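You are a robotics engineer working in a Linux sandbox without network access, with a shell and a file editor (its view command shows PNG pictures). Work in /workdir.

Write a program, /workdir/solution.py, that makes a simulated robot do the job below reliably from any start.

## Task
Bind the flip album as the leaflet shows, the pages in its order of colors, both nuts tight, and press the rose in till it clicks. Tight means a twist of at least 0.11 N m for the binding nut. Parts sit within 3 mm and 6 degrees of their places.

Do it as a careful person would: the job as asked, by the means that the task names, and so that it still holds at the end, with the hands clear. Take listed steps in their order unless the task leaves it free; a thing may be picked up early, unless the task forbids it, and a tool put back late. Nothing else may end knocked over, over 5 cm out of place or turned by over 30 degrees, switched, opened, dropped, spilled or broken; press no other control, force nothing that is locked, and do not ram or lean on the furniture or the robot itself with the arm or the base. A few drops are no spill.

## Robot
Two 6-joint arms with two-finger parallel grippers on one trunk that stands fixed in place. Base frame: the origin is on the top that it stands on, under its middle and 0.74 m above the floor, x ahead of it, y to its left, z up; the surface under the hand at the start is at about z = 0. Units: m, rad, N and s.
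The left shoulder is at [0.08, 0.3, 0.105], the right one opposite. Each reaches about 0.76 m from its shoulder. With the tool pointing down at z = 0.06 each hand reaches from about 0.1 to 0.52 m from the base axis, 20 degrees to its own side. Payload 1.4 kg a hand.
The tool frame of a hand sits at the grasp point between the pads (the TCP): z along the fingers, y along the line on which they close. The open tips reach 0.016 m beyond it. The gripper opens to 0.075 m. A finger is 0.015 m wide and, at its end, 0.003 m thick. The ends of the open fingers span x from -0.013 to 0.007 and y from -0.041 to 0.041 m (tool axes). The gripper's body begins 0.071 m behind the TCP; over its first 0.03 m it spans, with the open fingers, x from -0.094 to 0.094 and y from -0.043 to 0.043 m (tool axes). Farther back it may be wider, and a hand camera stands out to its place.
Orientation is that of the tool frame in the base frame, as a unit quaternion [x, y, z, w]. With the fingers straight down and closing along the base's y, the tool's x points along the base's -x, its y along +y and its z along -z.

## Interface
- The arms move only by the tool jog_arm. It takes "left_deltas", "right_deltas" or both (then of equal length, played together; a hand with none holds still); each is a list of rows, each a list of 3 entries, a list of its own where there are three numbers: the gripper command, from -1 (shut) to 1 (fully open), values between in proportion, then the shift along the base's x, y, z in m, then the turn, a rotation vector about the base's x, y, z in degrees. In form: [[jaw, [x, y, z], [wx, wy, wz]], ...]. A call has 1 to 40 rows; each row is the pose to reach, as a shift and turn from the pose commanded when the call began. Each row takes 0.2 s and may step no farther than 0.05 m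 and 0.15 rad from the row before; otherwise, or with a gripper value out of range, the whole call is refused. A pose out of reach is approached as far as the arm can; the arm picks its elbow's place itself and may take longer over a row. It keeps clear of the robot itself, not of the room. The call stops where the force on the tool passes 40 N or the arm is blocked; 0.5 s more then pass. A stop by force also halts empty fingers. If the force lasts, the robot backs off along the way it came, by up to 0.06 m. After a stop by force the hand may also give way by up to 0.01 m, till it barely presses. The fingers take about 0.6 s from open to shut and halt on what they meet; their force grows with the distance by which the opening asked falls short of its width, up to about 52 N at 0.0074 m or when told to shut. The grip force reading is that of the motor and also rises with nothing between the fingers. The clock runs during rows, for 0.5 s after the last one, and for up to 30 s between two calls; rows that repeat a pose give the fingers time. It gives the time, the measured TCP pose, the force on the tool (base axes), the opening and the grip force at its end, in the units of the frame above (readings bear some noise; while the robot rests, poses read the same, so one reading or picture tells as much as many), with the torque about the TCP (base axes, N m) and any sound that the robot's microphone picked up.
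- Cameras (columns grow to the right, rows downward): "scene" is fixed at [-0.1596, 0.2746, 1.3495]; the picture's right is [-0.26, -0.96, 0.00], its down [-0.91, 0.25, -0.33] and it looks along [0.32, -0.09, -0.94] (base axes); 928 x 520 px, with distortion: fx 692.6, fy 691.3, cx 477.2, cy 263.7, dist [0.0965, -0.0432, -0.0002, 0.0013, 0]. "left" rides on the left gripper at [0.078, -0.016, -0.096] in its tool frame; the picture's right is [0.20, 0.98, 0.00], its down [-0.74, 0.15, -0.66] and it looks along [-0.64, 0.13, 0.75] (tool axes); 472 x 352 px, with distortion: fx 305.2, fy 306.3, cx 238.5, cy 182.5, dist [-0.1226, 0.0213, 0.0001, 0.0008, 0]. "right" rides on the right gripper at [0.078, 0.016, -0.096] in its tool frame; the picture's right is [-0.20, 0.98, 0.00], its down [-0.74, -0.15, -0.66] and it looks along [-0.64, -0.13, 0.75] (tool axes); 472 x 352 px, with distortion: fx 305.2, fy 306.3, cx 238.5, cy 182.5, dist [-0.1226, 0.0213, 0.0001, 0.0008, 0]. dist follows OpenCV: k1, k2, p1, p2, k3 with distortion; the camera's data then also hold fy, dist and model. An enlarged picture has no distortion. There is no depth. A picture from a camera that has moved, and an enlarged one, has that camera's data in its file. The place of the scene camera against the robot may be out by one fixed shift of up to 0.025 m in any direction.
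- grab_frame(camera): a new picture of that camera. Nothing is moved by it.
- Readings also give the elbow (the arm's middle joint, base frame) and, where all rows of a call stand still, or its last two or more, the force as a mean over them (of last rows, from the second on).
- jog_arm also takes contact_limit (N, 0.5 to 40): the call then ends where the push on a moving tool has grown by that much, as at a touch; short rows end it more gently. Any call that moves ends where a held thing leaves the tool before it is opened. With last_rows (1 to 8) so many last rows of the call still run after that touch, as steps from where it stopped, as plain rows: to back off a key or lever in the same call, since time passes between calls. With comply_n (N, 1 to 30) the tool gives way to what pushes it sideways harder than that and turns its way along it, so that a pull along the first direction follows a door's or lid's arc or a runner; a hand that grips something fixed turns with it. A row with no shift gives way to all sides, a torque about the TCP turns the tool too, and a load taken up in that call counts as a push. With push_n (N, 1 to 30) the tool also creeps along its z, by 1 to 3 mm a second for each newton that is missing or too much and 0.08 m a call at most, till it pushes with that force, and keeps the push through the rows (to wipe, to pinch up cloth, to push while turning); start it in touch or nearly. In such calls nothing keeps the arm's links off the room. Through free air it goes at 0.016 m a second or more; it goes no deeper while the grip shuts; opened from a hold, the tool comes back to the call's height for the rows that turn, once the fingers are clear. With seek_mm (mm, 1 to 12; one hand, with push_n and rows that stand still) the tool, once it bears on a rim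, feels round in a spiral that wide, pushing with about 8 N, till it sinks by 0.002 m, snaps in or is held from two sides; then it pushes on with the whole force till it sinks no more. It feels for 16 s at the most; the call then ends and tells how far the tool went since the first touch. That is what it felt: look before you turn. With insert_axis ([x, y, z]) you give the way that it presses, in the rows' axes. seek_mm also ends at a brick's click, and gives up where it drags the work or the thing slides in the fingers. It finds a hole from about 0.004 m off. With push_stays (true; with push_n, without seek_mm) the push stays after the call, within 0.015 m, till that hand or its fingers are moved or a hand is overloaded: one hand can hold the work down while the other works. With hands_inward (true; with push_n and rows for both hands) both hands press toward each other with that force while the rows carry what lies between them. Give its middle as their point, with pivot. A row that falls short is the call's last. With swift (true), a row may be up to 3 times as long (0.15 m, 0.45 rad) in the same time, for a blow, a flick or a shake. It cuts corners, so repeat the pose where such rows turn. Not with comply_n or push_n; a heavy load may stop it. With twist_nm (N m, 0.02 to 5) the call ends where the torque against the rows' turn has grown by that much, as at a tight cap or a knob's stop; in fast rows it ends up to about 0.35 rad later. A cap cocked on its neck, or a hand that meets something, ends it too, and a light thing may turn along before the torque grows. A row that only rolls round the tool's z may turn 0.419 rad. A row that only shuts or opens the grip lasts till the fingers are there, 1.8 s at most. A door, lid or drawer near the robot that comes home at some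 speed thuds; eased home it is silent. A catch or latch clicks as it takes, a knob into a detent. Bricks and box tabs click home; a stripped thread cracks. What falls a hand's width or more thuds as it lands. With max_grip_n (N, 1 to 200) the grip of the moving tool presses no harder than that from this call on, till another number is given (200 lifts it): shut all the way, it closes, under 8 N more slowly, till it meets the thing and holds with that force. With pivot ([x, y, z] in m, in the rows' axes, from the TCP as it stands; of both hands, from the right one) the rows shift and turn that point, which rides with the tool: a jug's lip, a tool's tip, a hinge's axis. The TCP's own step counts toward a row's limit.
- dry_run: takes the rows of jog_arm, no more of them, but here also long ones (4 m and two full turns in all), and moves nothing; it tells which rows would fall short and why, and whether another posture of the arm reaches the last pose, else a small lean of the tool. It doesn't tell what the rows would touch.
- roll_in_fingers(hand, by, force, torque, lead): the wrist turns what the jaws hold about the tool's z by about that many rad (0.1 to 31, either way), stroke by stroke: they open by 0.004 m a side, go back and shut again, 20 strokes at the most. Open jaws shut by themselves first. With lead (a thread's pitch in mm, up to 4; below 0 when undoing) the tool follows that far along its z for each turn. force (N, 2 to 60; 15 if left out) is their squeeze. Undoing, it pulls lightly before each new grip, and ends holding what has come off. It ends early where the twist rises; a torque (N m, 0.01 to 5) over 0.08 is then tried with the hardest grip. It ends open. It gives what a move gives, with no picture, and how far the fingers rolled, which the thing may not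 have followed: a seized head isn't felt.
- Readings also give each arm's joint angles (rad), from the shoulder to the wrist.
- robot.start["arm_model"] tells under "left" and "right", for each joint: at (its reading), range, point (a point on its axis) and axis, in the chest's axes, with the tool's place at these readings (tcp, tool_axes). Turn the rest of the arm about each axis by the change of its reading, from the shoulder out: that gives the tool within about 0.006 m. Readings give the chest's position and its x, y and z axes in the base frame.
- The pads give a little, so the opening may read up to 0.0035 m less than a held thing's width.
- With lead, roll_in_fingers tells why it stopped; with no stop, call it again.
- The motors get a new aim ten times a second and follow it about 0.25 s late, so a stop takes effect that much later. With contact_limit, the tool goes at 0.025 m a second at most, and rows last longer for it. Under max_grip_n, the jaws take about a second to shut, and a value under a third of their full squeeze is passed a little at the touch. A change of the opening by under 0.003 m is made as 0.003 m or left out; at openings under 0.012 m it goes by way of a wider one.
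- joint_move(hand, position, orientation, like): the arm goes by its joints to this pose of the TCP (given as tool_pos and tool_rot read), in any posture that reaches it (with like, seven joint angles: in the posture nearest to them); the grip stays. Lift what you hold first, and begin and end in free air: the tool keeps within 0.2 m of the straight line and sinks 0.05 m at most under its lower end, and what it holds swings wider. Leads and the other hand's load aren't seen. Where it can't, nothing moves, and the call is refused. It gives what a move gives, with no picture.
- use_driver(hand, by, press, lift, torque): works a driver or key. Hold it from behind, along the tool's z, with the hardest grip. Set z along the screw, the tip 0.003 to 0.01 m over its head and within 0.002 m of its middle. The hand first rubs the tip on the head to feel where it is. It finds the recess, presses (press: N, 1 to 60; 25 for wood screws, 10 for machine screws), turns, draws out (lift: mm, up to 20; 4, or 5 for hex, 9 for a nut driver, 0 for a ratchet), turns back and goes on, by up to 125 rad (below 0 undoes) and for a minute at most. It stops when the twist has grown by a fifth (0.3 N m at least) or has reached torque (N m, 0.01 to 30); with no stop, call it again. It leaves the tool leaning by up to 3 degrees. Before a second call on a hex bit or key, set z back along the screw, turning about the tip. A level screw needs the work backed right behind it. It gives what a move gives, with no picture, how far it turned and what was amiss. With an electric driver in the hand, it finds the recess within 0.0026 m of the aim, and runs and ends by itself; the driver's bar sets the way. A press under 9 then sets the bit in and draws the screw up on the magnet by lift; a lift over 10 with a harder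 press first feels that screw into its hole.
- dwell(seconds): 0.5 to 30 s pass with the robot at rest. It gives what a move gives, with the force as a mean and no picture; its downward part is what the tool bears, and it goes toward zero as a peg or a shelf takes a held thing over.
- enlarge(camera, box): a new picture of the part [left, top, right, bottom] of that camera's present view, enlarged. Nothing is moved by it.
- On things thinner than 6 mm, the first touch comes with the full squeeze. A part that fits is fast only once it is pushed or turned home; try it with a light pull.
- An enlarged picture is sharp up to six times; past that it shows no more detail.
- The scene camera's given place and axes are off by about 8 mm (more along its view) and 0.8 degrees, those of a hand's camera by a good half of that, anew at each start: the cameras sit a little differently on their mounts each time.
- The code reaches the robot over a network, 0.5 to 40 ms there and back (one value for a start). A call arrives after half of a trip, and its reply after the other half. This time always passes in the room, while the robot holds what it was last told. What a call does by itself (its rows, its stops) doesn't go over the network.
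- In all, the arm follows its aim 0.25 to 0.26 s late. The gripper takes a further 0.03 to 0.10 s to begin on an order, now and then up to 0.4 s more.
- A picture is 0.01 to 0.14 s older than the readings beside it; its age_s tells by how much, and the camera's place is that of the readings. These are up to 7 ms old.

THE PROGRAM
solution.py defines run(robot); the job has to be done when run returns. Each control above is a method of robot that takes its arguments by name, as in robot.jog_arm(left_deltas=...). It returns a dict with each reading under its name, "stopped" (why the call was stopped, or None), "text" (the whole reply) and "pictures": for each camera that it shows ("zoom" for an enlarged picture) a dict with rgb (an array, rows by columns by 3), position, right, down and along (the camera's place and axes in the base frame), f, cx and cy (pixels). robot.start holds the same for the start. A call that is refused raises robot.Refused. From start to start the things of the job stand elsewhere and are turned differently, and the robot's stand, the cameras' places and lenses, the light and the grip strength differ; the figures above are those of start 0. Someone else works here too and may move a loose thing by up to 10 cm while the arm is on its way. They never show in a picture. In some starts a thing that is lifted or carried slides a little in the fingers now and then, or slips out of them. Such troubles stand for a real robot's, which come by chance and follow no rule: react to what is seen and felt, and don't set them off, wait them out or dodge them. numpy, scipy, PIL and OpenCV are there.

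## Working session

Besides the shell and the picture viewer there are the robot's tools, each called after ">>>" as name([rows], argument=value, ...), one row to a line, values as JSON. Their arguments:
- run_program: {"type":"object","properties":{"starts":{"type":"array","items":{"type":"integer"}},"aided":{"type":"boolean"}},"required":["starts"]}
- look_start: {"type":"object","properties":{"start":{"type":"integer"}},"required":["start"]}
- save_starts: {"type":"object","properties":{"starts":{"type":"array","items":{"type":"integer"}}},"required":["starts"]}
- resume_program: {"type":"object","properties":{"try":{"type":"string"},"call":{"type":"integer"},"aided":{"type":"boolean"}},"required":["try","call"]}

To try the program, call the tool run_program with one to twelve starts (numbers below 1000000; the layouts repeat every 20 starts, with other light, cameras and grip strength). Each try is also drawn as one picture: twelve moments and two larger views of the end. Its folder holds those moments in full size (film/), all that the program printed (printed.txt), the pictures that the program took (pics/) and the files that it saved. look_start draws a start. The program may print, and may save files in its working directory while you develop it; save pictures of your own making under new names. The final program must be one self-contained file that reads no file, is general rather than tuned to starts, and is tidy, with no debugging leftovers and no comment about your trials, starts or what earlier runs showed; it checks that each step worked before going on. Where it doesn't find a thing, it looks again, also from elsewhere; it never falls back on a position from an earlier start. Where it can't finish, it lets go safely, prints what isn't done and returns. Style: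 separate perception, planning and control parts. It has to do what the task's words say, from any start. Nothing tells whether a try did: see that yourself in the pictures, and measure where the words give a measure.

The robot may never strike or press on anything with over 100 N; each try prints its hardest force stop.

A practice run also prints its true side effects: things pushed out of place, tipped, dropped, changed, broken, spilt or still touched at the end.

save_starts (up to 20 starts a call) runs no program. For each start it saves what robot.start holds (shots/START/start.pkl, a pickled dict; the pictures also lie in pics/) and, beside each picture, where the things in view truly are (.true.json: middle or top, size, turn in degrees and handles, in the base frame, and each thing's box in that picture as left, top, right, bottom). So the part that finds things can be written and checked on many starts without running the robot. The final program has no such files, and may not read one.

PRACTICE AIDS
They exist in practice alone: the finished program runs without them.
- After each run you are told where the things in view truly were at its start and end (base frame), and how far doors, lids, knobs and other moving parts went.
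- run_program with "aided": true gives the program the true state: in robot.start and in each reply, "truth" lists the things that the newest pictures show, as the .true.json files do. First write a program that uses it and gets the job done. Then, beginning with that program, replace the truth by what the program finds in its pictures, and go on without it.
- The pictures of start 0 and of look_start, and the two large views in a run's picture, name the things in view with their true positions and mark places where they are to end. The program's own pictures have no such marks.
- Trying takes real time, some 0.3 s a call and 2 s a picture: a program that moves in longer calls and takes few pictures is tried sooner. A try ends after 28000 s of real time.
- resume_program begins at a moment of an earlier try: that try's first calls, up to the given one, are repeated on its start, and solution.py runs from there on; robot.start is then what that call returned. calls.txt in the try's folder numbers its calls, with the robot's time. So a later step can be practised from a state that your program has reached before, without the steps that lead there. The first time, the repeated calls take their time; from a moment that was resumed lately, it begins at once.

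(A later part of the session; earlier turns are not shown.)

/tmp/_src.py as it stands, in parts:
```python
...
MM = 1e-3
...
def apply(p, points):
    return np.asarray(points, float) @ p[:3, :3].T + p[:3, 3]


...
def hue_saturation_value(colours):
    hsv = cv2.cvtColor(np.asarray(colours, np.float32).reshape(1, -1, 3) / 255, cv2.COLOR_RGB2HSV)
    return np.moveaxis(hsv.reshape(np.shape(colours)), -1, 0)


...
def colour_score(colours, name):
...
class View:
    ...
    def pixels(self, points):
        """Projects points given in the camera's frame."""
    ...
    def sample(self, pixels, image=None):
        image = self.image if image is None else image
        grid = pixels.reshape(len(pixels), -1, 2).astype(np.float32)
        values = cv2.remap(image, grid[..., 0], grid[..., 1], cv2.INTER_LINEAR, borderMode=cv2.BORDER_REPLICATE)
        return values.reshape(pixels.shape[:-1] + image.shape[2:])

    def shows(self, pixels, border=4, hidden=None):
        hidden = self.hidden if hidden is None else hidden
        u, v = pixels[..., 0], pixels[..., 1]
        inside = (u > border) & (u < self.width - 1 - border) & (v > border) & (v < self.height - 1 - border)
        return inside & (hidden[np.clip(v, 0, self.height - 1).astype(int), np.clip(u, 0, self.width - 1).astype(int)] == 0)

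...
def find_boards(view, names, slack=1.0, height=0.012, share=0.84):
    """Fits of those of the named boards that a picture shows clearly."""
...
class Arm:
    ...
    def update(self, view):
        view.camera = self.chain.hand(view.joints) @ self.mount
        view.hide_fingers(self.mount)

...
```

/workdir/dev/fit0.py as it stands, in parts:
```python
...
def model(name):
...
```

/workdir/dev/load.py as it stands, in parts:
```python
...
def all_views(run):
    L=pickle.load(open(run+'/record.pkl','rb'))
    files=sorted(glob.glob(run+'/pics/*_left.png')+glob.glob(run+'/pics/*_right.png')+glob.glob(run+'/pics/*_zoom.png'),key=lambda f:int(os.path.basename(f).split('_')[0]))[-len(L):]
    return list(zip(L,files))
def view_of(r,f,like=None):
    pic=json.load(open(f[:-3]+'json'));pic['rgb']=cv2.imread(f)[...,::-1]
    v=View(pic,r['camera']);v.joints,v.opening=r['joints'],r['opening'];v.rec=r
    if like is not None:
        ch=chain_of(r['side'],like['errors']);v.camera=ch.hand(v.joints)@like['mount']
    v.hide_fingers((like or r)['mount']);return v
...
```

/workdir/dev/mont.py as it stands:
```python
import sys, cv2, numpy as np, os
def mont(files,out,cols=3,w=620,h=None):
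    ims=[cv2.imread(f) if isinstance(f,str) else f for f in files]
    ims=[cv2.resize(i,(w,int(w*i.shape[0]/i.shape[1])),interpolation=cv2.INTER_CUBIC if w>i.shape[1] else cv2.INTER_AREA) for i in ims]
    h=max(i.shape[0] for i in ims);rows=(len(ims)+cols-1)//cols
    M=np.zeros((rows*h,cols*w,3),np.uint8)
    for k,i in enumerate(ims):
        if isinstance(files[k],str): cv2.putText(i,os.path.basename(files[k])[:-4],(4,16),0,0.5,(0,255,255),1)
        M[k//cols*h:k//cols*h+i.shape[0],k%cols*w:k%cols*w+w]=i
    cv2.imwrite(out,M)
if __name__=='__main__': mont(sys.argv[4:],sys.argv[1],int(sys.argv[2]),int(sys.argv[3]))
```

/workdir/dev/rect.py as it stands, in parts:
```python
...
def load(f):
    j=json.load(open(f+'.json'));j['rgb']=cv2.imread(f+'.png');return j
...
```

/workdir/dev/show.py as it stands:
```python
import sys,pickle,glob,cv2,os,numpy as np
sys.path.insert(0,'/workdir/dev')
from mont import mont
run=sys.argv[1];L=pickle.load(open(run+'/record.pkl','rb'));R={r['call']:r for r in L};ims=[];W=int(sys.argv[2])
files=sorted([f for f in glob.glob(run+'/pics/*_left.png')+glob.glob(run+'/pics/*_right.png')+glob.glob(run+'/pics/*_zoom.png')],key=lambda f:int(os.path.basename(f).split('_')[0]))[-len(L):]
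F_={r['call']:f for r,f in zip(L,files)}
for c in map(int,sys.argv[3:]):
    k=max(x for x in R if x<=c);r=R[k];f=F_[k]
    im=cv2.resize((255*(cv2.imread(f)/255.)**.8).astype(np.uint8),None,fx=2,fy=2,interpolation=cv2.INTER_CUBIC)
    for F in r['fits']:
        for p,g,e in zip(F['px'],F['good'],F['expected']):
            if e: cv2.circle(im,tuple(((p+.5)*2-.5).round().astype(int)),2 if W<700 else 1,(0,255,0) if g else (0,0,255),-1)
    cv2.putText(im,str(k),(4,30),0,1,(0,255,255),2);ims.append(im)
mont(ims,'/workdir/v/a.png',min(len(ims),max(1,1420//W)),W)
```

```bash
cd /workdir; for s in 124 125 126; do echo "=== $s"; grep -v "dry " runs/047_start$s/log.txt | cut -c1-150 | head -60; done
```

```text
=== 124
c0 == checkpoint find the parts
c81 spotted back [0.1373 0.1788 0.0044] [-1.9 -2.8 19.7]
c87 close nut 0.9778 54 0.8241 [0.284 -0.1142 0.018] 0.5195 4.895
c94 close nut 0.7222 42 0.4743 [0.2378 0.3132 0.0299] 93.65 18.48
c98 close rose 0.9077 39 0.7118 [0.3509 0.3691 0.0272] 28.64 16.54
c98 == checkpoint surveyed
c108 close nut 0.445 27 0.5727 [0.2436 0.3103 0.0526] 74.64 40.73
c109 close nut 0.7926 45 0.4442 [0.2415 0.3123 0.0665] 91.15 55.27
c116 close nut 0.2285 16 0.3134 [0.2299 0.3023 0.0556] 88.16 44.27
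c117 close nut 0.4659 24 0.3937 [0.2287 0.3538 0.0569] 97.14 45.33
c118 close nut 0.633 31 0.5884 [0.2251 0.3658 0.0529] 58.57 39.29
c124 close nut 0.7136 32 0.4936 [0.2339 0.3494 0.086] 74.46 74.18
c125 close nut 0.6581 34 0.5227 [0.2385 0.35 0.045] 83.07 33.45
c131 close nut 0.6038 33 0.3901 [0.2451 0.3446 0.0538] 77.57 41.99
c132 close nut 0.6389 34 0.4407 [0.2338 0.3371 0.0208] 93.42 9.377
c133 close nut 0.6508 34 0.4507 [0.2337 0.3371 0.0212] 93.5 9.764
c138 close nut 0.735 35 0.5626 [0.2197 0.3311 0.073] 64.29 60.16
c145 close nut 0.6197 31 0.5004 [0.223 0.337 0.0802] 71.04 68.36
c146 close nut 0.7519 41 0.5706 [0.2234 0.3371 0.0789] 71.94 67.05
c153 close nut 0.6864 35 0.4927 [0.2233 0.3396 0.0835] 72.73 71.69
c154 close nut 0.7091 44 0.5859 [0.224 0.3382 0.0813] 73.33 69.48
c162 grip nut 200.8 0.0001 0.1 (0.4 -0.0 0.9 | 0.2 0.5 -0.1)
c173 close nut 0.5821 32 0.5035 [0.2262 0.3376 0.091] 69.71 79
c174 close nut 0.6616 39 0.392 [0.2378 0.3138 0.0315] 85.8 20.01
c175 close nut 0.6556 33 0.5085 [0.2381 0.3788 0.0409] 76.91 29.07
c184 sight yellow 0.9899 304 (1.5 -0.0 0.3 | 0.1 -0.3 -0.3) 15.13 0.5566
c190 grip yellow 3 0.0554 12.8 (-0.1 -1.5 0.1 | 0.1 0.0 -0.2)
c191 held 0.7116 233 (-0.1 0.0 0.2 | 1.1 -0.1 -0.1)
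c192 rearrange yellow left [0.08 0.56 0] 0 0
c194 LETGO yellow 1 43 [0.251 0.3693 0.0718]
c194 SETBACK yellow 0.0645 [0.251 0.3693 0.0718]
c202 spotted yellow [0.2526 0.3629 0.0159] [0.1 -0.6 -91.1]
c207 close nut 0.6778 39 0.4499 [0.2324 0.3222 0.0445] 89.72 33.31
c208 close nut 0.3331 17 0.3752 [0.2507 0.4058 0.0156] 74.36 3.745
c213 close nut 0.4236 20 0.4602 [0.2637 0.303 0.0323] 91.02 21.06
c214 close nut 0.4859 26 0.515 [0.2461 0.3746 0.0639] 68.59 51.72
c219 close nut 0.6136 31 0.5574 [0.2206 0.3634 0.0719] 62.05 58.74
c229 close nut 0.746 36 0.5133 [0.2296 0.3477 0.0885] 70.04 76.55
c230 close nut 0.6605 32 0.4486 [0.2537 0.3431 0.0207] 70.15 8.741
c231 close nut 0.6882 34 0.4321 [0.2409 0.3999 0.0399] 77.74 28.08
c236 close nut 0.697 36 0.5356 [0.2204 0.3633 0.0703] 61.09 57.03
c241 close nut 0.6721 29 0.5516 [0.2295 0.3475 0.0889] 71.81 77.03
c242 close nut 0.6052 29 0.456 [0.2539 0.3425 0.0203] 70.23 8.346
c243 close nut 0.6444 33 0.4909 [0.2408 0.3824 0.039] 78.06 27.28
c248 close nut 0.7111 41 0.5197 [0.2205 0.3177 0.0686] 61.67 55.37
c254 close nut 0.624 32 0.502 [0.2268 0.3324 0.0849] 68.36 72.62
c255 close nut 0.6778 41 0.3631 [0.2393 0.3213 0.0303] 88.64 18.99
c256 close nut 0.6557 33 0.5538 [0.241 0.379 0.0354] 74.99 23.54
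c262 close nut 0.6222 33 0.4508 [0.2415 0.3817 0.0446] 86.02 33.2
c269 close nut 0.6333 33 0.45 [0.2401 0.3782 0.0495] 82.82 37.91
c276 close nut 0.6778 41 0.5821 [0.2286 0.3765 0.0686] 70.87 56.75
c283 close nut 0.571 32 0.5388 [0.2294 0.3756 0.0866] 69.77 74.58
c284 close nut 0.3761 17 0.4644 [0.2394 0.3629 0.035] 2.097 21.73
c285 close nut 0.5786 30 0.4846 [0.2813 0.3051 0.001] 68.14 -11.31
c290 close nut 0.636 34 0.448 [0.2322 0.3218 0.0447] 88.87 33.39
c291 close nut 0.6675 33 0.5269 [0.2204 0.3384 0.075] 60.48 61.59
c299 close nut 0.6991 36 0.4874 [0.2287 0.3376 0.0886] 69.62 76.61
c300 close nut 0.6919 38 0.4108 [0.2393 0.3143 0.0304] 86.03 18.98
c301 close nut 0.7111 38 0.5697 [0.2285 0.3382 0.0863] 76.88 74.52
c306 close nut 0.7 38 0.575 [0.2214 0.3322 0.065] 60 51.55
=== 125
c0 == checkpoint find the parts
c71 close nut 0.9582 54 0.8571 [0.1829 -0.1157 0.0178] 1.431 4.574
c75 close nut 0.9514 55 0.8419 [0.4298 -0.0721 0.0181] 0.7269 4.956
c82 close rose 0.9474 49 0.7138 [0.187 0.4738 0.0137] 2.566 2.635
c82 == checkpoint surveyed
c82 == checkpoint stack the spacer
c86 sight back 0.9139 220 (0.0 1.7 1.2 | -0.1 -0.7 -0.2) 5.652 0.2221
c92 grip back 3 0.0555 11.1 (1.8 0.3 -3.0 | -0.1 0.2 0.0)
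c93 held 0.87 148 (0.9 -0.2 -0.3 | 0.1 0.3 0.4)
c96 LETGO back 1 24 [0.2133 0.1937 0.0461]
c96 SETBACK back 0.0654 [0.2133 0.1937 0.0461]
c105 sight back 0.2502 39 (-16.9 -2.8 -5.1 | -1.8 1.8 1.5) 41.34 2.687
c109 spotted back [0.2183 0.1834 0.0051] [-0.1 0.4 103.2]
c113 sight back 0.6592 108 (0.1 0.5 -1.2 | 0.2 -0.1 -0.5) 3.939 0.4813
c117 spotted back [0.2179 0.1844 0.0055] [0.2 -0.1 103.2]
c121 sight back 0.6856 111 (-1.0 0.4 -1.4 | 0.6 0.3 -0.5) 4.128 0.5922
c125 spotted back [0.2182 0.1846 0.0054] [0.2 -0.1 103.2]
c129 sight back 0.6626 107 (-1.2 0.5 -1.4 | 0.3 0.4 -0.5) 4.012 0.3675
c133 spotted back [0.2183 0.1844 0.0054] [0.1 -0.1 103.2]
c138 Traceback (most recent call last):
  File "solution.py", line 2562, in guarded
    try: body(job)
         ~~~~^^^^^
  File "solution.py", line 2628, in body
    try: job.do();print('DONE');say('DONE')
         ~~~~~~^^
  File "solution.py", line 2506, in do
    step(*arguments)
    ~~~~^^^^^^^^^^^^
  File "solution.py", line 2494, in stack
    Stacking(self.work).stack(name)
    ~~~~~~~~~~~~~~~~~~~~~~~~~^^^^^^
  File "solution.py", line 2214, in stack
    self.handler.bring(thing, lambda grip: self.seat_for(thing, grip) is not None,
    ~~~~~~~~~~~~~~~~~~^^^^^^^^^^^^^^^^^^^^^^^^^^^^^^^^^^^^^^^^^^^^^^^^^^^^^^^^^^^^
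                       lambda grip: self.thread(thing, grip), lambda: self.is_stacked(thing), self.work.set_up)
                       ^^^^^^^^^^^^^^^^^^^^^^^^^^^^^^^^^^^^^^^^^^^^^^^^^^^^^^^^^^^^^^^^^^^^^^^^^^^^^^^^^^^^^^^^
  File "solution.py", line 2013, in bring
    prepare()
    ~~~~~~~^^
  File "solution.py", line 2084, in set_up
    self.handler.bring(self.album, suits, lambda grip: self.handler.put(self.arm, self.album, self.site, grip), is_done)
    ~~~~~~~~~~~~~~~~~~^^^^^^^^^^^^^^^^^^^^^^^^^^^^^^^^^^^^^^^^^^^^^^^^^^^^^^^^^^^^^^^^^^^^^^^^^^^^^^^^^^^^^^^^^^^^^^^^^^
  File "solution.py", line 2016, in bring
    elif is_done():
         ~~~~~~~^^
  File "solution.py", line 2080, in is_done
    self.find_album()
    ~~~~~~~~~~~~~~~^^
  File "solution.py", line 2067, in find_album
    raise Unfinished("cannot make out how the album lies")
sol.Unfinished: cannot make out how the album lies

=== 126
c0 == checkpoint find the parts
c76 spotted back [0.1688 0.1917 0.0057] [4.1 -1.9 -153.1]
c119 !! jog_arm None {'right hand out of reach, approached as far as the arm can': "row 15 (row 15: the arm would meet the robot's body; short by 0.00
c211 Traceback (most recent call last):
  File "solution.py", line 2562, in guarded
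    try: body(job)
         ~~~~^^^^^
  File "solution.py", line 2628, in body
    try: job.do();print('DONE');say('DONE')
         ~~~~~~^^
  File "solution.py", line 2506, in do
    step(*arguments)
    ~~~~^^^^^^^^^^^^
  File "solution.py", line 2488, in prepare
    self.lookout.survey()
    ~~~~~~~~~~~~~~~~~~~^^
  File "solution.py", line 1791, in survey
    self.locate(thing, [twin.position for twin in self.world.named(name)])
    ~~~~~~~~~~~^^^^^^^^^^^^^^^^^^^^^^^^^^^^^^^^^^^^^^^^^^^^^^^^^^^^^^^^^^^
  File "solution.py", line 1759, in locate
    raise Unfinished(f"cannot find the {thing.name}")
sol.Unfinished: cannot find the yellow
```

```bash
cd /workdir; cat src/c_view.py src/d_boards.py
```

```text
# -------------------------------------------------------------------------------------------- perception

# Hue with its spread in degrees, least and greatest saturation, least chroma.
COLOURS = {"red": (350, 24, 0.22, 2, 0.07), "yellow": (49, 11, 0.40, 2, 0.16), "green": (110, 38, 0.20, 2, 0.08),
           "blue": (213, 16, 0.29, 2, 0.13), "purple": (275, 26, 0.22, 2, 0.08), "wood": (32, 11, 0.32, 2, 0.11),
           "brass": (46, 19, 0.34, 2, 0.08), "leaf": (100, 42, 0.20, 2, 0.02), "paper": (34, 22, 0.12, 0.52, 0.012)}


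def hue_saturation_value(colours):
    hsv = cv2.cvtColor(np.asarray(colours, np.float32).reshape(1, -1, 3) / 255, cv2.COLOR_RGB2HSV)
    return np.moveaxis(hsv.reshape(np.shape(colours)), -1, 0)


def ramp(values, middle, width):
    return np.clip((values - middle) / width + 0.5, 0, 1)


def colour_score(colours, name):
    h, s, v = hue_saturation_value(colours)
    if name == "hole":
        return ramp(-v, -0.68 * np.median(v[colour_score(colours, "brass") >= min(0.5, colour_score(colours, "brass").max())]), 0.1)
    hue, spread, least, greatest, chroma = COLOURS[name]
    off, shade = np.abs((h - hue + 180) % 360 - 180), np.maximum(1 - v / 0.4, 0)
    return (ramp(-off, -spread, 0.6 * spread) * ramp(s, least, 0.1) * ramp(-s, -greatest - 0.25 * shade, 0.1)
            * ramp(s * v, chroma, 0.6 * chroma))


class View:
    """One picture with its lens, the camera's pose in the world and a mask of what the hand hides."""

    def __init__(self, picture, camera=None):
        self.rgb = np.ascontiguousarray(picture["rgb"])
        self.image = self.rgb.astype(np.float32)
        self.height, self.width = self.rgb.shape[:2]
        self.focal = np.array([picture["f"], picture.get("fy", picture["f"])], float)
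        self.centre = np.array([picture["cx"], picture["cy"]], float)
        self.dist = np.array(picture.get("dist", np.zeros(5)), float)
        axes = nearest_rotation(np.array([picture["right"], picture["down"], picture["along"]], float).T)
        self.reported = pose(axes, picture["position"])
        self.camera = self.reported if camera is None else camera
        self.hidden = np.zeros((self.height, self.width), np.uint8)
        self.joints, self.opening = None, FULL_OPENING

    def pixels(self, points):
        """Projects points given in the camera's frame."""
        depth = np.maximum(points[..., 2], 1e-3)
        x, y = points[..., 0] / depth, points[..., 1] / depth
        k1, k2, p1, p2, k3 = self.dist
        r2 = np.minimum(x * x + y * y, 1.6)
        gain = 1 + r2 * (k1 + r2 * (k2 + r2 * k3))
        bent = np.stack([x * gain + 2 * p1 * x * y + p2 * (r2 + 2 * x * x),
                         y * gain + p1 * (r2 + 2 * y * y) + 2 * p2 * x * y], -1)
        return bent * self.focal + self.centre

    def project(self, points):
        return self.pixels(apply(inverse(self.camera), points))

    def rays(self, pixels):
        """Unit rays in the camera's frame."""
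        lens = np.array([[self.focal[0], 0, self.centre[0]], [0, self.focal[1], self.centre[1]], [0, 0, 1]])
        flat = cv2.undistortPoints(np.asarray(pixels, float).reshape(-1, 1, 2), lens, self.dist)[:, 0]
        return unit(np.c_[flat, np.ones(len(flat))])

    def on_plane(self, pixels, z):
        rays = self.rays(pixels) @ self.camera[:3, :3].T
        return self.camera[:3, 3] + rays * ((z - self.camera[2, 3]) / np.minimum(rays[:, 2], -1e-3))[:, None]

    def sample(self, pixels, image=None):
        image = self.image if image is None else image
        grid = pixels.reshape(len(pixels), -1, 2).astype(np.float32)
        values = cv2.remap(image, grid[..., 0], grid[..., 1], cv2.INTER_LINEAR, borderMode=cv2.BORDER_REPLICATE)
        return values.reshape(pixels.shape[:-1] + image.shape[2:])

    def shows(self, pixels, border=4, hidden=None):
        hidden = self.hidden if hidden is None else hidden
        u, v = pixels[..., 0], pixels[..., 1]
        inside = (u > border) & (u < self.width - 1 - border) & (v > border) & (v < self.height - 1 - border)
        return inside & (hidden[np.clip(v, 0, self.height - 1).astype(int), np.clip(u, 0, self.width - 1).astype(int)] == 0)

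    def hide(self, points, margin=3, mask=None):
        """Masks the convex hull of points given in the camera's frame."""
        mask = self.hidden if mask is None else mask
        hull = cv2.convexHull(np.clip(self.pixels(points), -4000, 4000).round().astype(np.int32))
        cv2.fillConvexPoly(mask, hull, 1)
        cv2.polylines(mask, [hull], True, 1, 2 * margin + 1)

    def covers(self, body, points):
        """Which of the points lie in the picture within the outline of a body, given by points of its own."""
        hull = cv2.convexHull(self.project(body).astype(np.float32))
        return np.array([cv2.pointPolygonTest(hull, tuple(pixel), True) > -2 for pixel in self.project(points)])

    def clutter(self, points):
        """For each point: 0 where the picture shows bare table or mat behind it, 1 where it shows something coloured."""
        pixels = self.project(points)
        _, saturation, value = hue_saturation_value(self.sample(pixels[:, None])[:, 0])
        return np.where(self.shows(pixels), ramp(saturation, 0.38, 0.1) * ramp(saturation * value, 0.07, 0.04), 0.4)

    def is_bare(self, points):
        """Whether the picture shows one plain surface at all these points."""
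        pixels = self.project(points)
        brightness = self.sample(pixels[:, None])[:, 0].mean(1)
        return self.shows(pixels).all() and self.clutter(points).max() < 0.5 and brightness.max() < 1.7 * brightness.min()

    def hide_fingers(self, mount):
        self.hidden[:] = 0
        pieces = [on_finger(section_corners(FINGER_SECTIONS[index:index + 2]), side, self.opening)
                  for index in range(len(FINGER_SECTIONS) - 1) for side in (-1, 1)]
        for piece in pieces + [PALM]:
            self.hide(apply(inverse(mount), piece))


def edge_profiles(view, pixels, normals, reach):
    """Colours across edges in steps of half a pixel, from 3 pixels before the reach to 3 beyond it."""
    steps = np.arange(-reach - 3, reach + 3.01, 0.5)
    along = np.c_[-normals[:, 1], normals[:, 0]]
    grid = (pixels[:, None, None] + steps[None, :, None, None] * normals[:, None, None]
            + np.array([-1, 0, 1])[None, None, :, None] * along[:, None, None])
    return view.sample(grid).mean(2)


def strongest_edges(profiles, likeness, reach):
    """Offset and strength of the clearest step in each profile that has the wanted colour just before it."""
    slope = np.linalg.norm(profiles[:, 2:] - profiles[:, :-2], axis=2)
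    offsets = np.arange(-reach, reach + 0.01, 0.5)
    step = slope[:, 5:-5]
    score = (np.minimum(step, 30) + 0.02 * step) * likeness[:, 3:-9] * np.exp(-0.5 * (offsets / reach) ** 2)
    rows, best = np.arange(len(score))[:, None], score.argmax(1) + 5
    for _ in range(2):
        best = np.clip(best + slope[rows, best[:, None] + [-1, 0, 1]].argmax(1) - 1, 3, slope.shape[1] - 4)
    peak = slope[rows, best[:, None] + np.arange(-3, 4)]
    peak = np.maximum(peak - 0.5 * peak[:, 3:4], 0)
    return (best - 5) * 0.5 - reach + peak @ (np.arange(-3, 4) * 0.5) / (peak.sum(1) + 1e-6), score.max(1)


def colour_likeness(colours, wanted):
    """Near 1 for the wanted colour, also in shade."""
    ratio = np.log(colours + 12) - np.log(wanted + 12)
    shade = ratio.mean(-1)
    return np.exp(-((ratio - shade[..., None]) ** 2).sum(-1) / 0.22 ** 2 - (shade / 0.7) ** 2)


class Matches:
    """Model points with the picture edges found for them. Points of one edge form a group."""

    GROUP_STEP = 20

    def __init__(self, points, targets, normals, weights, expected, groups=None):
        self.points, self.targets, self.normals = points, targets, normals
        self.weights, self.expected = weights, expected
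        self.groups = np.zeros(len(points), int) if groups is None else groups

    @staticmethod
    def joined(many, group_step=GROUP_STEP):
        fields = [np.concatenate([getattr(part, field) for part in many])
                  for field in ("points", "targets", "normals", "weights", "expected")]
        return Matches(*fields, np.concatenate([part.groups + group_step * index for index, part in enumerate(many)]))

    def errors(self, view, seen):
        return ((self.targets - view.pixels(apply(seen, self.points))) * self.normals).sum(1)

    def slopes(self, view, seen):
        """How each error falls with a small shift and turn of the model in its own frame."""
        moved = view.pixels(apply(seen, self.points + np.vstack([np.zeros(3), np.eye(3) * 1e-5])[:, None]))
        shift = ((moved[1:] - moved[0]) * self.normals).sum(2).T / 1e-5
        return np.c_[shift, np.cross(self.points, shift)]


def match_board(view, board, seen, reach, place=None, hidden=None):
    """Looks for the edges of a board that lies at place within a model which the camera sees at seen."""
    place = np.eye(4) if place is None else place
    edges, where = board.edges, seen @ place
    toward = inverse(where)[:3, 3] - edges.points
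    pixels, ahead, inside, foot = view.pixels(apply(where, edges.points + np.stack(
        [0 * edges.inward, np.cross(EZ, edges.inward) * 1e-4, edges.inward * 1e-4, -np.outer(edges.wall, EZ)])))
    normals = unit(ahead - pixels)[:, ::-1] * (-1, 1)
    normals *= -np.sign(((inside - pixels) * normals).sum(1))[:, None]
    wall_width = ((foot - pixels) * normals).sum(1) * np.where(edges.on_print, -1, 1)
    expected = (view.shows(pixels, hidden=hidden) & (toward[:, 2] > 0.15 * np.linalg.norm(toward, axis=1))
                & ~(edges.on_print & (wall_width > 0.5)))
    colours = view.sample((pixels - normals * (reach / 2 + 2.5))[:, None])[:, 0]
    plain = expected & ~edges.on_print & (colour_score(colours, board.colour) > 0.3)
    weights, offsets = np.zeros((2, len(pixels)))
    if plain.sum() >= 6:
        profiles = edge_profiles(view, pixels, normals, reach)
        offsets, strength = strongest_edges(profiles, colour_likeness(profiles, np.median(colours[plain], 0)), reach)
        weights = edges.weight * np.where(wall_width > 0.5, 0.3, 1.0) * (expected & (strength > 2.5))
    return Matches(apply(place, edges.points), pixels + normals * offsets[:, None], normals, weights, expected, edges.group)


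class Fit:
    """A model's pose in the camera's frame, with how well the picture bears it out."""

    def __init__(self, view, seen, matches, model):
        self.view, self.seen, self.matches, self.model = view, seen, matches, model
        self.errors = matches.errors(view, seen)
        self.good = (matches.weights > 0) & (np.abs(self.errors) < 0.9)
        self.count = int(self.good.sum())
        self.extent = self.count / len(self.good)
        shown = np.bincount(matches.groups, matches.expected)
        found = np.bincount(matches.groups, self.good)
        self.share = float((found / np.maximum(shown, 8)).sum() / max(np.minimum(shown / 8, 1).sum(), 1))
        slopes = matches.slopes(view, seen)
        self.information = slopes.T @ (slopes * (matches.weights * self.good)[:, None]) / EDGE_NOISE ** 2
        flat = np.ix_([0, 1, 5], [0, 1, 5])
        self.spread = float(np.sqrt(np.linalg.inv((self.information + LOOSE_PRIOR)[flat]).diagonal() @ [1, 1, 0.05 ** 2]))

    @property
    def world(self):
        return self.view.camera @ self.seen


EDGE_NOISE = 0.7
LOOSE_PRIOR = pose_information(0.03, 0.03, 0.03, 0.15, 0.15, 0.3)


def fit_edges(view, match, seen, reaches, prior=None, information=LOOSE_PRIOR, model=None):
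    """Moves a model till its edges lie on those in the picture. match(seen, reach) finds the edges."""
    prior = seen if prior is None else prior
    for reach in reaches:
        matches = match(seen, reach)
        if not matches.weights.any():
            break
        for scale in (reach, 0.6 * reach, 0.4 * reach):
            errors, slopes = matches.errors(view, seen), matches.slopes(view, seen)
            weights = matches.weights / (1 + (errors / scale) ** 2) ** 2 / EDGE_NOISE ** 2
            pull = slopes.T @ (weights * errors) + information @ pose_vector(inverse(seen) @ prior)
            seen = seen @ pose_from(np.linalg.solve(slopes.T @ (slopes * weights[:, None]) + information, pull))
    return Fit(view, seen, matches, model)


def fit_board(view, board, seen, reaches=(8, 5, 3, 2), **prior):
    return fit_edges(view, lambda at, reach: match_board(view, board, at, reach), seen, reaches, model=board, **prior)


def finger_edges(view, seen, opening):
    """Points on the outline of both fingers, with their pixels and outward normals."""
    spans = ((0.1, 0.9, 14), (0.1, 0.88, 9), (0.45, 0.55, 2), (0.25, 0.8, 4), (0.1, 0.75, 16))
    segment = np.concatenate([np.full(span[2], index) for index, span in enumerate(spans)])
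    along = np.concatenate([np.linspace(*span) for span in spans])[:, None]
    steps = np.diff(FINGER_OUTLINE, axis=0)[segment]
    points, ahead = (np.vstack([on_finger(FINGER_OUTLINE[segment] + steps * (along + extra), side, opening)
                                for side in (-1, 1)]) for extra in (0, 0.01))
    pixels = view.pixels(apply(seen, points))
    tangents = unit(view.pixels(apply(seen, ahead)) - pixels)
    return points, pixels, np.c_[tangents[:, 1], -tangents[:, 0]] * np.repeat([1, -1], len(segment))[:, None]


def locate_mount(views, given):
    """The camera's true pose on the hand, from the dark fingers before the blend of many backgrounds."""
    blend = copy.copy(views[0])
    blend.image = np.mean([view.image for view in views], 0)
    blend.hidden = np.zeros_like(blend.hidden)
    grey = np.log(blend.image.mean(2) + 10)
    points, pixels, normals = finger_edges(blend, inverse(given), blend.opening)
    shifts = np.mgrid[-14:14.1, -14:14.1, -14:14.1:2].reshape(3, -1).T * MM
    moved = blend.pixels(apply(inverse(given), points + shifts[:, None]))
    contrast = blend.sample(moved + 2 * normals, grey) - blend.sample(moved - 2 * normals, grey)

    def match(seen, reach):
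        points, pixels, normals = finger_edges(blend, seen, blend.opening)
        profiles = edge_profiles(blend, pixels, normals, reach)
        darkness = profiles.mean(2).min(1, keepdims=True) + 10
        offsets, strength = strongest_edges(profiles, (darkness / (profiles.mean(2) + 10)) ** 2, reach)
        shown = blend.shows(pixels) & (pixels[:, 1] < 0.8 * blend.height)
        return Matches(points, pixels + normals * offsets[:, None], normals, 1.0 * (shown & (strength > 2.5)), shown)

    seen = inverse(given) @ pose(None, shifts[np.minimum(contrast, 0.5).sum(1).argmax()])
    return fit_edges(blend, match, seen, (4, 3, 2), information=pose_information(*np.repeat([0.01, 0.4 * DEG], 3)))


class Plan:
    """A picture laid flat on a level plane."""

    STEP = 2 * MM
    RANGE = 0.42

    def __init__(self, view, z):
        self.view, self.z = view, z
        cells = np.arange(-self.RANGE, self.RANGE, 5 * self.STEP)
        points = self.points(view.camera[0, 3] + cells, view.camera[1, 3] + cells)
        shown = points[self.shown(points)]
        low, high = (shown.min(0) - 0.04, shown.max(0) + 0.04) if len(shown) else (np.zeros(3), np.full(3, 0.1))
        self.grid = self.points(np.arange(low[0], high[0], self.STEP), np.arange(low[1], high[1], self.STEP))
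        self.known = self.shown(self.grid)
        self.colours = view.sample(view.project(self.grid))

    def points(self, xs, ys):
        x, y = np.meshgrid(xs, ys)
        return np.stack([x, y, np.full_like(x, self.z)], -1)

    def shown(self, points):
        local = apply(inverse(self.view.camera), points)
        distance = np.linalg.norm(local, axis=-1)
        return (local[..., 2] > 0.62 * distance) & (distance < self.RANGE) & self.view.shows(self.view.pixels(local))


@functools.lru_cache(maxsize=None)
def board_stencil(half_width, degrees, lined):
    """Weights on a plan's cells: positive on a board's rim, less so within, negative around it and on a light lining."""
    x, y = np.meshgrid(*[np.arange(-39, 40) * Plan.STEP] * 2)
    cosine, sine = np.cos(degrees * DEG), np.sin(degrees * DEG)
    along, across = x * cosine + y * sine, y * cosine - x * sine
    inside = np.minimum(HALF_LENGTH - np.abs(along), half_width - np.abs(across))
    weights = np.clip(inside / (2 * MM), -1, 1) * (inside > -7 * MM)
    if lined:
        on_lining = np.minimum(56 * MM - np.abs(along), 16 * MM - np.abs(across + 8 * MM))
        weights = np.where(on_lining > -1 * MM, -0.3 * (on_lining > 3 * MM), weights)
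    else:
        weights[inside > 9 * MM] = 0.15
    return (weights / np.abs(weights).sum()).astype(np.float32)


def board_guesses(plan, board, count):
    """Likely poses of a board by its colour and outline."""
    score = ((2 * colour_score(plan.colours, board.colour) - 1) * plan.known).astype(np.float32)
    if (score > 0).sum() < 80:
        return []
    angles = range(0, 360 if board.lined else 180, 5)
    fits = np.array([cv2.filter2D(score, -1, board_stencil(board.half_width, angle, board.lined), borderType=cv2.BORDER_CONSTANT)
                     for angle in angles])
    best, guesses = fits.max(0), []
    while len(guesses) < count and best.max() > 0.33:
        cell = np.unravel_index(best.argmax(), best.shape)
        guess = flat_pose(*plan.grid[cell][:2], plan.z - board.thickness, angles[fits[(slice(None), *cell)].argmax()] * DEG)
        local = np.abs(apply(inverse(guess), plan.grid))
        best[(local[..., 0] < HALF_LENGTH) & (local[..., 1] < 2 * board.half_width + 6 * MM)] = 0
        guesses.append(guess)
    return guesses


def looks_right(view, board, seen):
    """Whether the colours within the outline are those of the board."""
    for points, wanted in ((board.coloured, True), (board.light, False)):
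        pixels = view.pixels(apply(seen, points))
        pixels = pixels[view.shows(pixels)]
        if len(pixels) > 2 and np.mean((colour_score(view.sample(pixels[:, None]), board.colour) > 0.2) == wanted) < 0.65:
            return False
    return True


def lying_prior(slack):
    """How far a board on the table is taken to be from a guess; slack is for an arm not yet calibrated."""
    return pose_information(0.02, 0.02, 8 * MM * slack, 2.5 * DEG * slack, 2.5 * DEG * slack, 0.3)


def find_boards(view, names, slack=1.0, height=0.012, share=0.84):
    """Fits of those of the named boards that a picture shows clearly."""
    plan, guesses, found = Plan(view, height + 3 * MM), {}, []
    for board in (BOARDS[name] for name in names):
        kind = board.colour, board.lined
        if kind not in guesses:
            guesses[kind] = board_guesses(plan, board, 6 if board.name == "spacer" else 3)
        for guess in guesses[kind]:
            for yaw in (0,) if board.name == "spacer" else (0, np.pi):
                seen = inverse(view.camera) @ guess @ flat_pose(0, 0, 0, yaw)
                fit = fit_board(view, board, seen, (9, 6, 4, 2.5, 2), information=lying_prior(slack))
                if (fit.share > share and fit.extent > 0.4 and fit.spread < 1.0 * MM
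                        and looks_right(view, board, fit.seen) and abs(fit.world[2, 3] - height) < 0.02 * slack):
                    found.append(fit)
    kept = []
    for fit in sorted(found, key=lambda fit: -fit.share):
        if all(length(fit.world[:3, 3] - other.world[:3, 3]) > 15 * MM for other in kept):
            kept.append(fit)
    return kept
```

```bash
cd /workdir; ls runs/047_start126/pics | wc -l; ls runs/047_start126/pics | head -8; python3 dev/show.py runs/047_start126 420 3 6 9 12 21 24 27 30 33
```

```text
118
000_left.json
000_left.png
000_right.json
000_right.png
000_scene.json
000_scene.png
003_left.json
003_left.png
```

View /workdir/v/a.png

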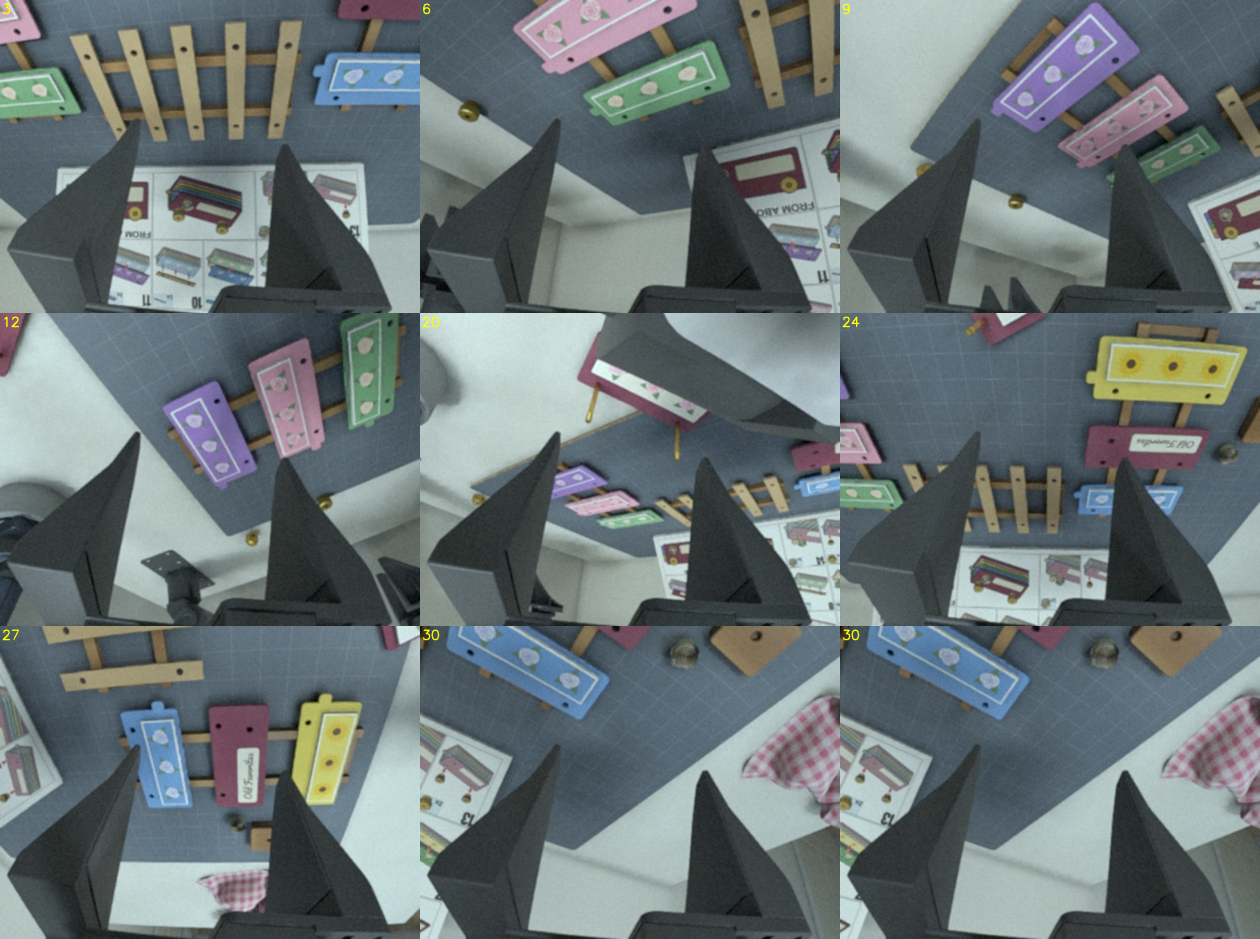

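```bash
cd /workdir; ls -d runs/*/pics | wc -l; cat > /tmp/t2.py <<'E'
exec(open('/workdir/dev/load.py').read())
def say(*a): print(*a)
run='/workdir/runs/047_start126'
for r,f in all_views(run):
    if r['call'] in (24,27):
        v=view_of(r,f)
        p=np.array([[385,65],[370,70]]) if r['call']==24 else np.array([[355,95],[350,110]])
        c=v.sample(p[:,None].astype(float))[:,0];print(c,hue_saturation_value(c).T,colour_score(c,'yellow'))
        print([(f.share,f.extent) for f in find_boards(v,['yellow'],3,0.012,0.1)])
E
python3 /tmp/t2.py; cat src/d_turned.py
```

```text
32
[[161. 161.  60.]
 [158. 148.  40.]] [[60.    0.63  0.63]
 [54.92  0.75  0.62]] [0.5 1. ]
[]
[[168. 171.  79.]
 [160. 162.  79.]] [[61.96  0.54  0.67]
 [61.45  0.51  0.64]] [0.2  0.28]
[]
def turned_outline(profile, eye):
    """Points on the outline that a convex turned piece has from an eye, each with the outline's direction."""
    steps = np.diff(profile, axis=0)
    normals, out = unit(steps[:, ::-1] * (1, -1)), ring(32 if profile[:, 0].max() > 4 * MM else 16)
    level = normals[:, 0] * profile[:-1, 0] - normals[:, 1] * (eye[2] - profile[:-1, 1])
    facing = np.outer(normals[:, 0], out @ eye[:2]) > level[:, None]
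    corner, spoke = np.nonzero(facing[:-1] != facing[1:])
    rims = profile[corner + 1]
    rows = [np.c_[rims[:, :1] * out[spoke], rims[:, 1], -out[spoke, 1], out[spoke, 0], np.zeros(len(spoke))]]
    for start, step, across, limit in zip(profile, steps, normals[:, 0] * length(eye[:2]), level):
        if abs(limit) < abs(across):
            for angle in np.arctan2(eye[1], eye[0]) + np.arccos(limit / across) * np.array([-1, 1]):
                spread = np.array([[np.cos(angle), np.sin(angle), 0], EZ])
                count = int(length(step) * length(unit(eye)[:2]) / (1.6 * MM))
                along = (np.arange(count)[:, None] + 0.5) / max(count, 1)
                rows.append(np.c_[(start + step * along) @ spread, np.tile(unit(step @ spread), (count, 1))])
    rows = np.vstack(rows)
    return rows[:, :3], rows[:, 3:]


def silhouettes(view, pieces, seen):
    """The pieces with their hulls in the picture, the farthest first."""
    eye = inverse(seen)[2, 3]
    order = sorted(pieces, key=lambda piece: -max(piece.profile[0, 1] - eye, eye - piece.profile[-1, 1]))
    return [(piece, cv2.convexHull(view.pixels(apply(seen, turned_points(piece.profile))).astype(np.float32))) for piece in order]


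def giving_way(profiles, colour):
    """High where a colour gives way to something else just ahead."""
    score = colour_score(profiles, colour)
    return (0.15 + 0.85 * score) * (1 - 0.7 * np.roll(score, -7, axis=1))


def match_outline(view, pieces, seen, reach, place=None, hidden=None):
    """Looks for the outline of a turned part that stands at place within a model which the camera sees at seen."""
    place = np.eye(4) if place is None else place
    where = seen @ place
    layers, matches = silhouettes(view, pieces, where), []
    scale = view.focal[0] / length(where[:3, 3])
    for index, (piece, own) in enumerate(layers):
        points, directions = turned_outline(piece.profile, inverse(where)[:3, 3])
        pixels, ahead = view.pixels(apply(where, np.stack([points, points + directions * 1e-4])))
        normals = unit(ahead - pixels)[:, ::-1] * (-1, 1)
        normals *= np.sign(((pixels - own.mean(0)) * normals).sum(1))[:, None]
        covers = [hull for rank, (other, hull) in enumerate(layers) if rank > index or (rank < index and other.colour == piece.colour)]
        free = [all(cv2.pointPolygonTest(hull, tuple(pixel), True) < -0.7 for hull in covers) for pixel in pixels]
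        expected = view.shows(pixels, hidden=hidden) & np.array(free, bool)
        tolerance = max(1.0, scale * max(piece.roughness, 0.25 * MM))
        offsets, strength = np.zeros((2, len(points)))
        if expected.any():
            span = np.ceil(min(reach * tolerance, max(reach, 4 * MM * scale)))
            profiles = edge_profiles(view, pixels, normals, span)
            offsets, strength = strongest_edges(profiles, giving_way(profiles, piece.colour), span)
        matches.append(Matches(apply(place, points), pixels + normals * offsets[:, None], normals / tolerance,
                               1.0 * (expected & (strength > 2.5)), expected, np.full(len(points), pieces.index(piece))))
    return Matches.joined(matches, 0)


class Window:
    """The surroundings of a point in a picture, at a fixed scale, scored by the colours of a turned part."""

    CELL = 0.6 * MM
    SIZE = 121

    def __init__(self, view, part, point):
        self.view, self.part = view, part
        self.middle = view.pixels(point)
        self.step = self.CELL * view.focal[0] / point[2]
        cells = (np.mgrid[:self.SIZE, :self.SIZE].T - self.SIZE // 2) * self.step + self.middle
        colours = view.sample(cells, cv2.GaussianBlur(view.image, (0, 0), max(0.4 * self.step, 0.3)))
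        self.known = view.shows(cells).astype(np.float32)
        self.scores = {colour: (colour_score(colours, colour) * self.known).astype(np.float32) for colour in part.main_colours}

    def regions(self, seen):
        """For each colour, the cells that the part fills with it and a band round them."""
        labels = np.zeros((self.SIZE, self.SIZE), np.uint8)
        colours = list(self.scores)
        for piece, hull in silhouettes(self.view, self.part.pieces, seen):
            corners = (((hull - self.middle) / self.step + self.SIZE // 2) * 8).round().astype(np.int32)
            cv2.fillConvexPoly(labels, corners, colours.index(piece.colour) + 1 if piece.colour in colours else 0, shift=3)
        for index, colour in enumerate(colours):
            inside = (labels == index + 1).astype(np.uint8)
            around = (labels > 0).astype(np.uint8) if colour == "leaf" else inside
            band = cv2.dilate(around, cv2.getStructuringElement(cv2.MORPH_ELLIPSE, (11, 11))) - inside
            yield self.part.main_colours[colour], self.scores[colour], inside.astype(np.float32), band.astype(np.float32)

    def agreement(self, seen):
        """1 where the picture has just the part's colours at a pose, 0 or less where it has no trace of it."""
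        gain = total = 1e-6
        for weight, score, inside, band in self.regions(seen):
            gain += weight * (score * (2 * inside - band) - inside * self.known).sum()
            total += weight * inside.sum()
        return float(gain / total)

    def best_shift(self, seen):
        """The pose moved across the line of sight to where its colours agree best, and by how much they do."""
        gain, core = 0, (slice(30, -30),) * 2
        for weight, score, inside, band in self.regions(seen):
            gain = gain + weight * (cv2.matchTemplate(score, (2 * inside - band)[core], cv2.TM_CCORR) - inside.sum())
        cell = np.array(np.unravel_index(gain.argmax(), gain.shape))[::-1] - 30
        ray = self.view.rays(self.middle + cell * self.step)[0]
        return float(gain.max()), pose(seen[:3, :3], ray * length(seen[:3, 3]))


TURNED_PRIOR = pose_information(0.01, 0.01, 0.01, 15 * DEG, 15 * DEG, 1 * DEG)


def fit_turned(view, part, point, known=()):
    """The best fit of a part near a point of the world, in whatever way it lies, with how its colours agree.

    Known poses are tried besides the likeliest ones.
    """
    to_camera = inverse(view.camera)
    window = Window(view, part, apply(to_camera, point))
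    guesses = sorted((window.best_shift(to_camera @ pose(rotation, point)) for rotation in part.attitudes), key=lambda guess: -guess[0])
    fits = [fit_edges(view, lambda at, reach: match_outline(view, part.pieces, at, reach), seen, (6, 4, 3, 2),
                      information=TURNED_PRIOR, model=part)
            for _, seen in guesses[:7] + [window.best_shift(to_camera @ place) for place in known]]
    for fit in fits:
        fit.agreement = window.agreement(fit.seen)
    return max(fits, key=lambda fit: fit.agreement + fit.share - 2 * part.unrest(fit.world))


def blobs(view, part, count=4):
    """Points at which a picture shows a spot of a part's size and colours, each with how much it stands out."""
    plan = Plan(view, 15 * MM)
    logs = np.log(plan.colours + 8)
    shade = logs.mean(2, keepdims=True)
    features = np.dstack([4 * (logs - shade), 0.7 * shade])
    coloured = np.max([colour_score(plan.colours, colour) for colour in part.main_colours if colour != "hole"], 0)
    inner, fine = cv2.GaussianBlur(features, (0, 0), 2.0), cv2.GaussianBlur(features, (0, 0), 1.0)
    offsets = (ring(12) * 20 * MM / Plan.STEP).round().astype(int)
    contrasts = np.array([np.minimum(np.linalg.norm(inner - np.roll(fine, offset, (0, 1)), axis=2), 0.8)
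                          * np.roll(plan.known, offset, (0, 1)) for offset in offsets])
    score = np.sort(contrasts, 0)[1:5].mean(0) * cv2.GaussianBlur(coloured * plan.known, (0, 0), 2.5) ** 2
    score = cv2.GaussianBlur(score, (0, 0), 1.0)
    peaks = np.argwhere((score >= cv2.dilate(score, np.ones((15, 15)))) & (score > 0.1))
    return sorted(((float(score[tuple(cell)]), plan.grid[tuple(cell)]) for cell in peaks), key=lambda blob: -blob[0])[:count]


def turned_candidates(view, part):
    """Places at which a wide picture may show a turned part, each with a score that is near 2 for a clear one."""
    fits = [(contrast, fit_turned(view, part, point)) for contrast, point in blobs(view, part) if contrast > 0.4]
    return [(contrast + fit.agreement + fit.share / 2 - 20 * max(abs(fit.world[2, 3] - 0.025) - 0.025, 0),
             view.on_plane(view.project(fit.world[:3, 3]), np.clip(fit.world[2, 3], 0.012, 0.06))[0]) for contrast, fit in fits]
```

```bash
cd /workdir; cat > dev/col1.py <<'E'
exec(open('/workdir/dev/load.py').read())
def say(*a): pass
out={}
for run in sorted(glob.glob('/workdir/runs/04[67]_*')):
    L=all_views(run)
    for side in ('left','right'):
        V=[view_of(r,f) for r,f in L if r['side']==side and r['call']<62 and 'zoom' not in f]
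        if not V: continue
        d={}
        blend=np.mean([v.image for v in V],0);m=cv2.erode(V[0].hidden,np.ones((21,21),np.uint8))>0;m[int(.85*m.shape[0]):]=0
        d['finger']=np.median(blend[m],0);d['fingermean']=blend[m].mean(0)
        px=np.vstack([v.image[v.hidden==0][::7] for v in V]);h,s,val=hue_saturation_value(px)
        d['grey']=px.mean(0)
        d['bright']=np.median(px[(s<.3)&(val>np.percentile(val[s<.3],70))&(val<.97)],0)
        C={}
        for v in V:
            for f in find_boards(v,['yellow','green','blue','purple','pink','front','spacer'],3,share=.8):
                p=v.pixels(apply(f.seen,f.model.coloured[:7]));p=p[v.shows(p)]
                if len(p)>2: C.setdefault(f.model.name,[]).append(np.median(v.sample(p[:,None])[:,0],0))
                if f.model.name!='spacer':
                    p=v.pixels(apply(f.seen,np.array([(x,y,-9) for x in(-90,-85,85,90) for y in(-20,0,20)])*MM));p=p[v.shows(p)]
                    if len(p)>2: C.setdefault('mat',[]).append(np.median(v.sample(p[:,None])[:,0],0))
        d.update({k:np.median(c,0) for k,c in C.items()})
        out[run[-12:],side]=d
        print(run[-12:],side[0],' '.join('%s %3d %3d %3d'%(k[:3],*d[k]) for k in('finger','mat','bright','yellow','spacer') if k in d),flush=True)
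pickle.dump(out,open('/tmp/col1.pkl','wb'))
E
time python3 dev/col1.py
```

```text
046_start101 l fin  39  38  35 mat  71  73  75 bri 187 181 168 yel 181 159  68 spa 144 115  79
046_start101 r fin  39  33  28 mat  75  69  69 bri 176 156 137 spa 158 116  74
046_start102 l fin  60  55  49 mat 111 110 107 bri 241 228 205 yel 244 211  89 spa 199 156 103
046_start102 r fin  49  43  37 mat  84  80  77 bri 204 183 160 spa 212 160 102
046_start103 l fin  43  39  37 mat  76  77  80 bri 198 185 174 yel 188 161  70 spa 149 117  81
046_start103 r fin  40  37  35 mat  69  69  73 bri 171 161 150 spa 157 124  86
046_start106 l fin  55  52  49 mat  94  98 103 bri 231 220 204 yel 233 205  93 spa 197 160 113
046_start106 r fin  42  41  38 mat  77  79  85 bri 174 168 158 spa 176 144 100
046_start107 l fin  52  47  42 mat  97  96  99 bri 224 205 187 yel 253 224  98 spa 200 154 103
046_start107 r fin  47  43  40 mat  78  79  81 bri 190 176 162 spa 171 134  91
046_start108 l fin  45  41  39 mat  79  80  88 bri 202 185 176 yel 201 171  77 spa 161 125  88
046_start108 r fin  41  41  41 mat  73  79  89 bri 157 154 149 spa 170 142 105
046_start110 l fin  44  40  36 mat  83  83  83 bri 211 195 180 yel 225 189  82 spa 164 127  86
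046_start110 r fin  37  31  28 mat  69  67  68 bri 157 140 128 spa 158 118  79
046_start111 l fin  44  40  37 mat  79  81  80 bri 208 194 181 yel 201 171  74 spa 157 122  84
046_start111 r fin  44  42  40 mat  83  83  87 bri 183 173 160 spa 184 146 101
/046_start13 l fin  55  48  41 mat  92  87  87 bri 231 211 185 yel 230 193  80 spa 191 146  95
/046_start13 r fin  47  45  41 mat  77  81  80 bri 189 179 163 spa 177 143  96
/046_start14 l fin  40  37  33 mat  74  75  78 bri 194 180 164 yel 194 164  68 spa 143 109  73
/046_start14 r fin  42  37  33 mat  69  65  66 bri 175 160 143 spa 148 110  72
/046_start15 l fin  42  40  40 mat  78  78  87 bri 198 190 188 yel 196 171  80 spa 151 120  89
/046_start15 r fin  37  35  34 mat  59  61  66 bri 139 133 125 spa 144 114  81
/046_start19 l fin  40  37  33 mat  77  77  77 bri 196 184 167 yel 194 166  70 spa 151 118  78
/046_start19 r fin  58  54  50 mat  92  85  88 bri 197 183 167 spa 192 150 102
047_start120 l fin  50  44  41 mat 100  92  97 bri 217 198 182 yel 208 180  81 spa 185 143  98
047_start120 r fin  50  49  48 mat  74  78  84 bri 192 189 181 spa 182 151 109
047_start121 l fin  49  46  43 mat  91  92  93 bri 226 215 202 yel 216 188  82 spa 186 150 104
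047_start121 r fin  39  36  33 mat  68  69  72 bri 165 154 142 spa 154 122  82
047_start122 l fin  37  36  35 mat  71  77  84 bri 177 175 170 spa 138 116  82
047_start122 r fin  41  37  37 mat  67  66  73 bri 163 151 148 spa 167 129  94
047_start123 l fin  51  47  43 mat  85  85  85 bri 226 213 193 yel 188 162  67 spa 179 142  96
047_start123 r fin  47  43  39 mat  80  79  80 bri 194 179 163 spa 182 142  95
047_start124 l fin  49  46  44 mat  84  88  94 bri 218 210 200 yel 198 172  78 spa 168 136  96
047_start124 r fin  45  43  41 mat  81  84  92 bri 188 176 169 spa 186 148 107
047_start125 l fin  47  47  44 mat  80  83  89 bri 205 201 190 yel 207 192  91 spa 167 139  97
047_start125 r fin  47  44  41 mat  71  74  75 bri 194 185 168 spa 190 153 105
047_start126 l fin  36  42  42 mat  67  82  89 bri 177 199 197
047_start126 r fin  42  40  35 mat  71  73  74 bri 177 167 149 spa 173 138  90
047_start127 l fin  49  46  41 mat  89  92  89 bri 213 202 183 yel 192 167  71 spa 181 144  97
047_start127 r fin  42  40  39 mat  80  85  91 bri 171 166 157 spa 178 148 106
047_start128 l fin  47  45  46 mat  89  94  99 bri 210 203 200 yel 182 160  75 spa 169 138 103
047_start128 r fin  48  44  42 mat  86  85  92 bri 182 168 157 spa 204 159 113
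047_start129 l fin  47  42  39 mat  77  74  78 bri 205 190 176 yel 207 175  75 spa 161 126  87
047_start129 r fin  42  36  33 mat  68  62  63 bri 170 152 137 spa 166 120  80
047_start130 l fin  41  40  39 mat  83  89  93 bri 183 183 175 yel 194 180  86 spa 165 140 102
047_start130 r fin  47  47  46 mat  79  86  97 bri 175 173 165 spa 179 150 109
047_start131 l fin  45  43  41 mat  86  92  97 bri 221 215 206 yel 213 192  86 spa 173 143 101
047_start131 r fin  46  43  40 mat  81  82  86 bri 194 181 167 spa 180 140  96
real	4m56.146s
user	4m55.378s
sys	0m0.282s
```

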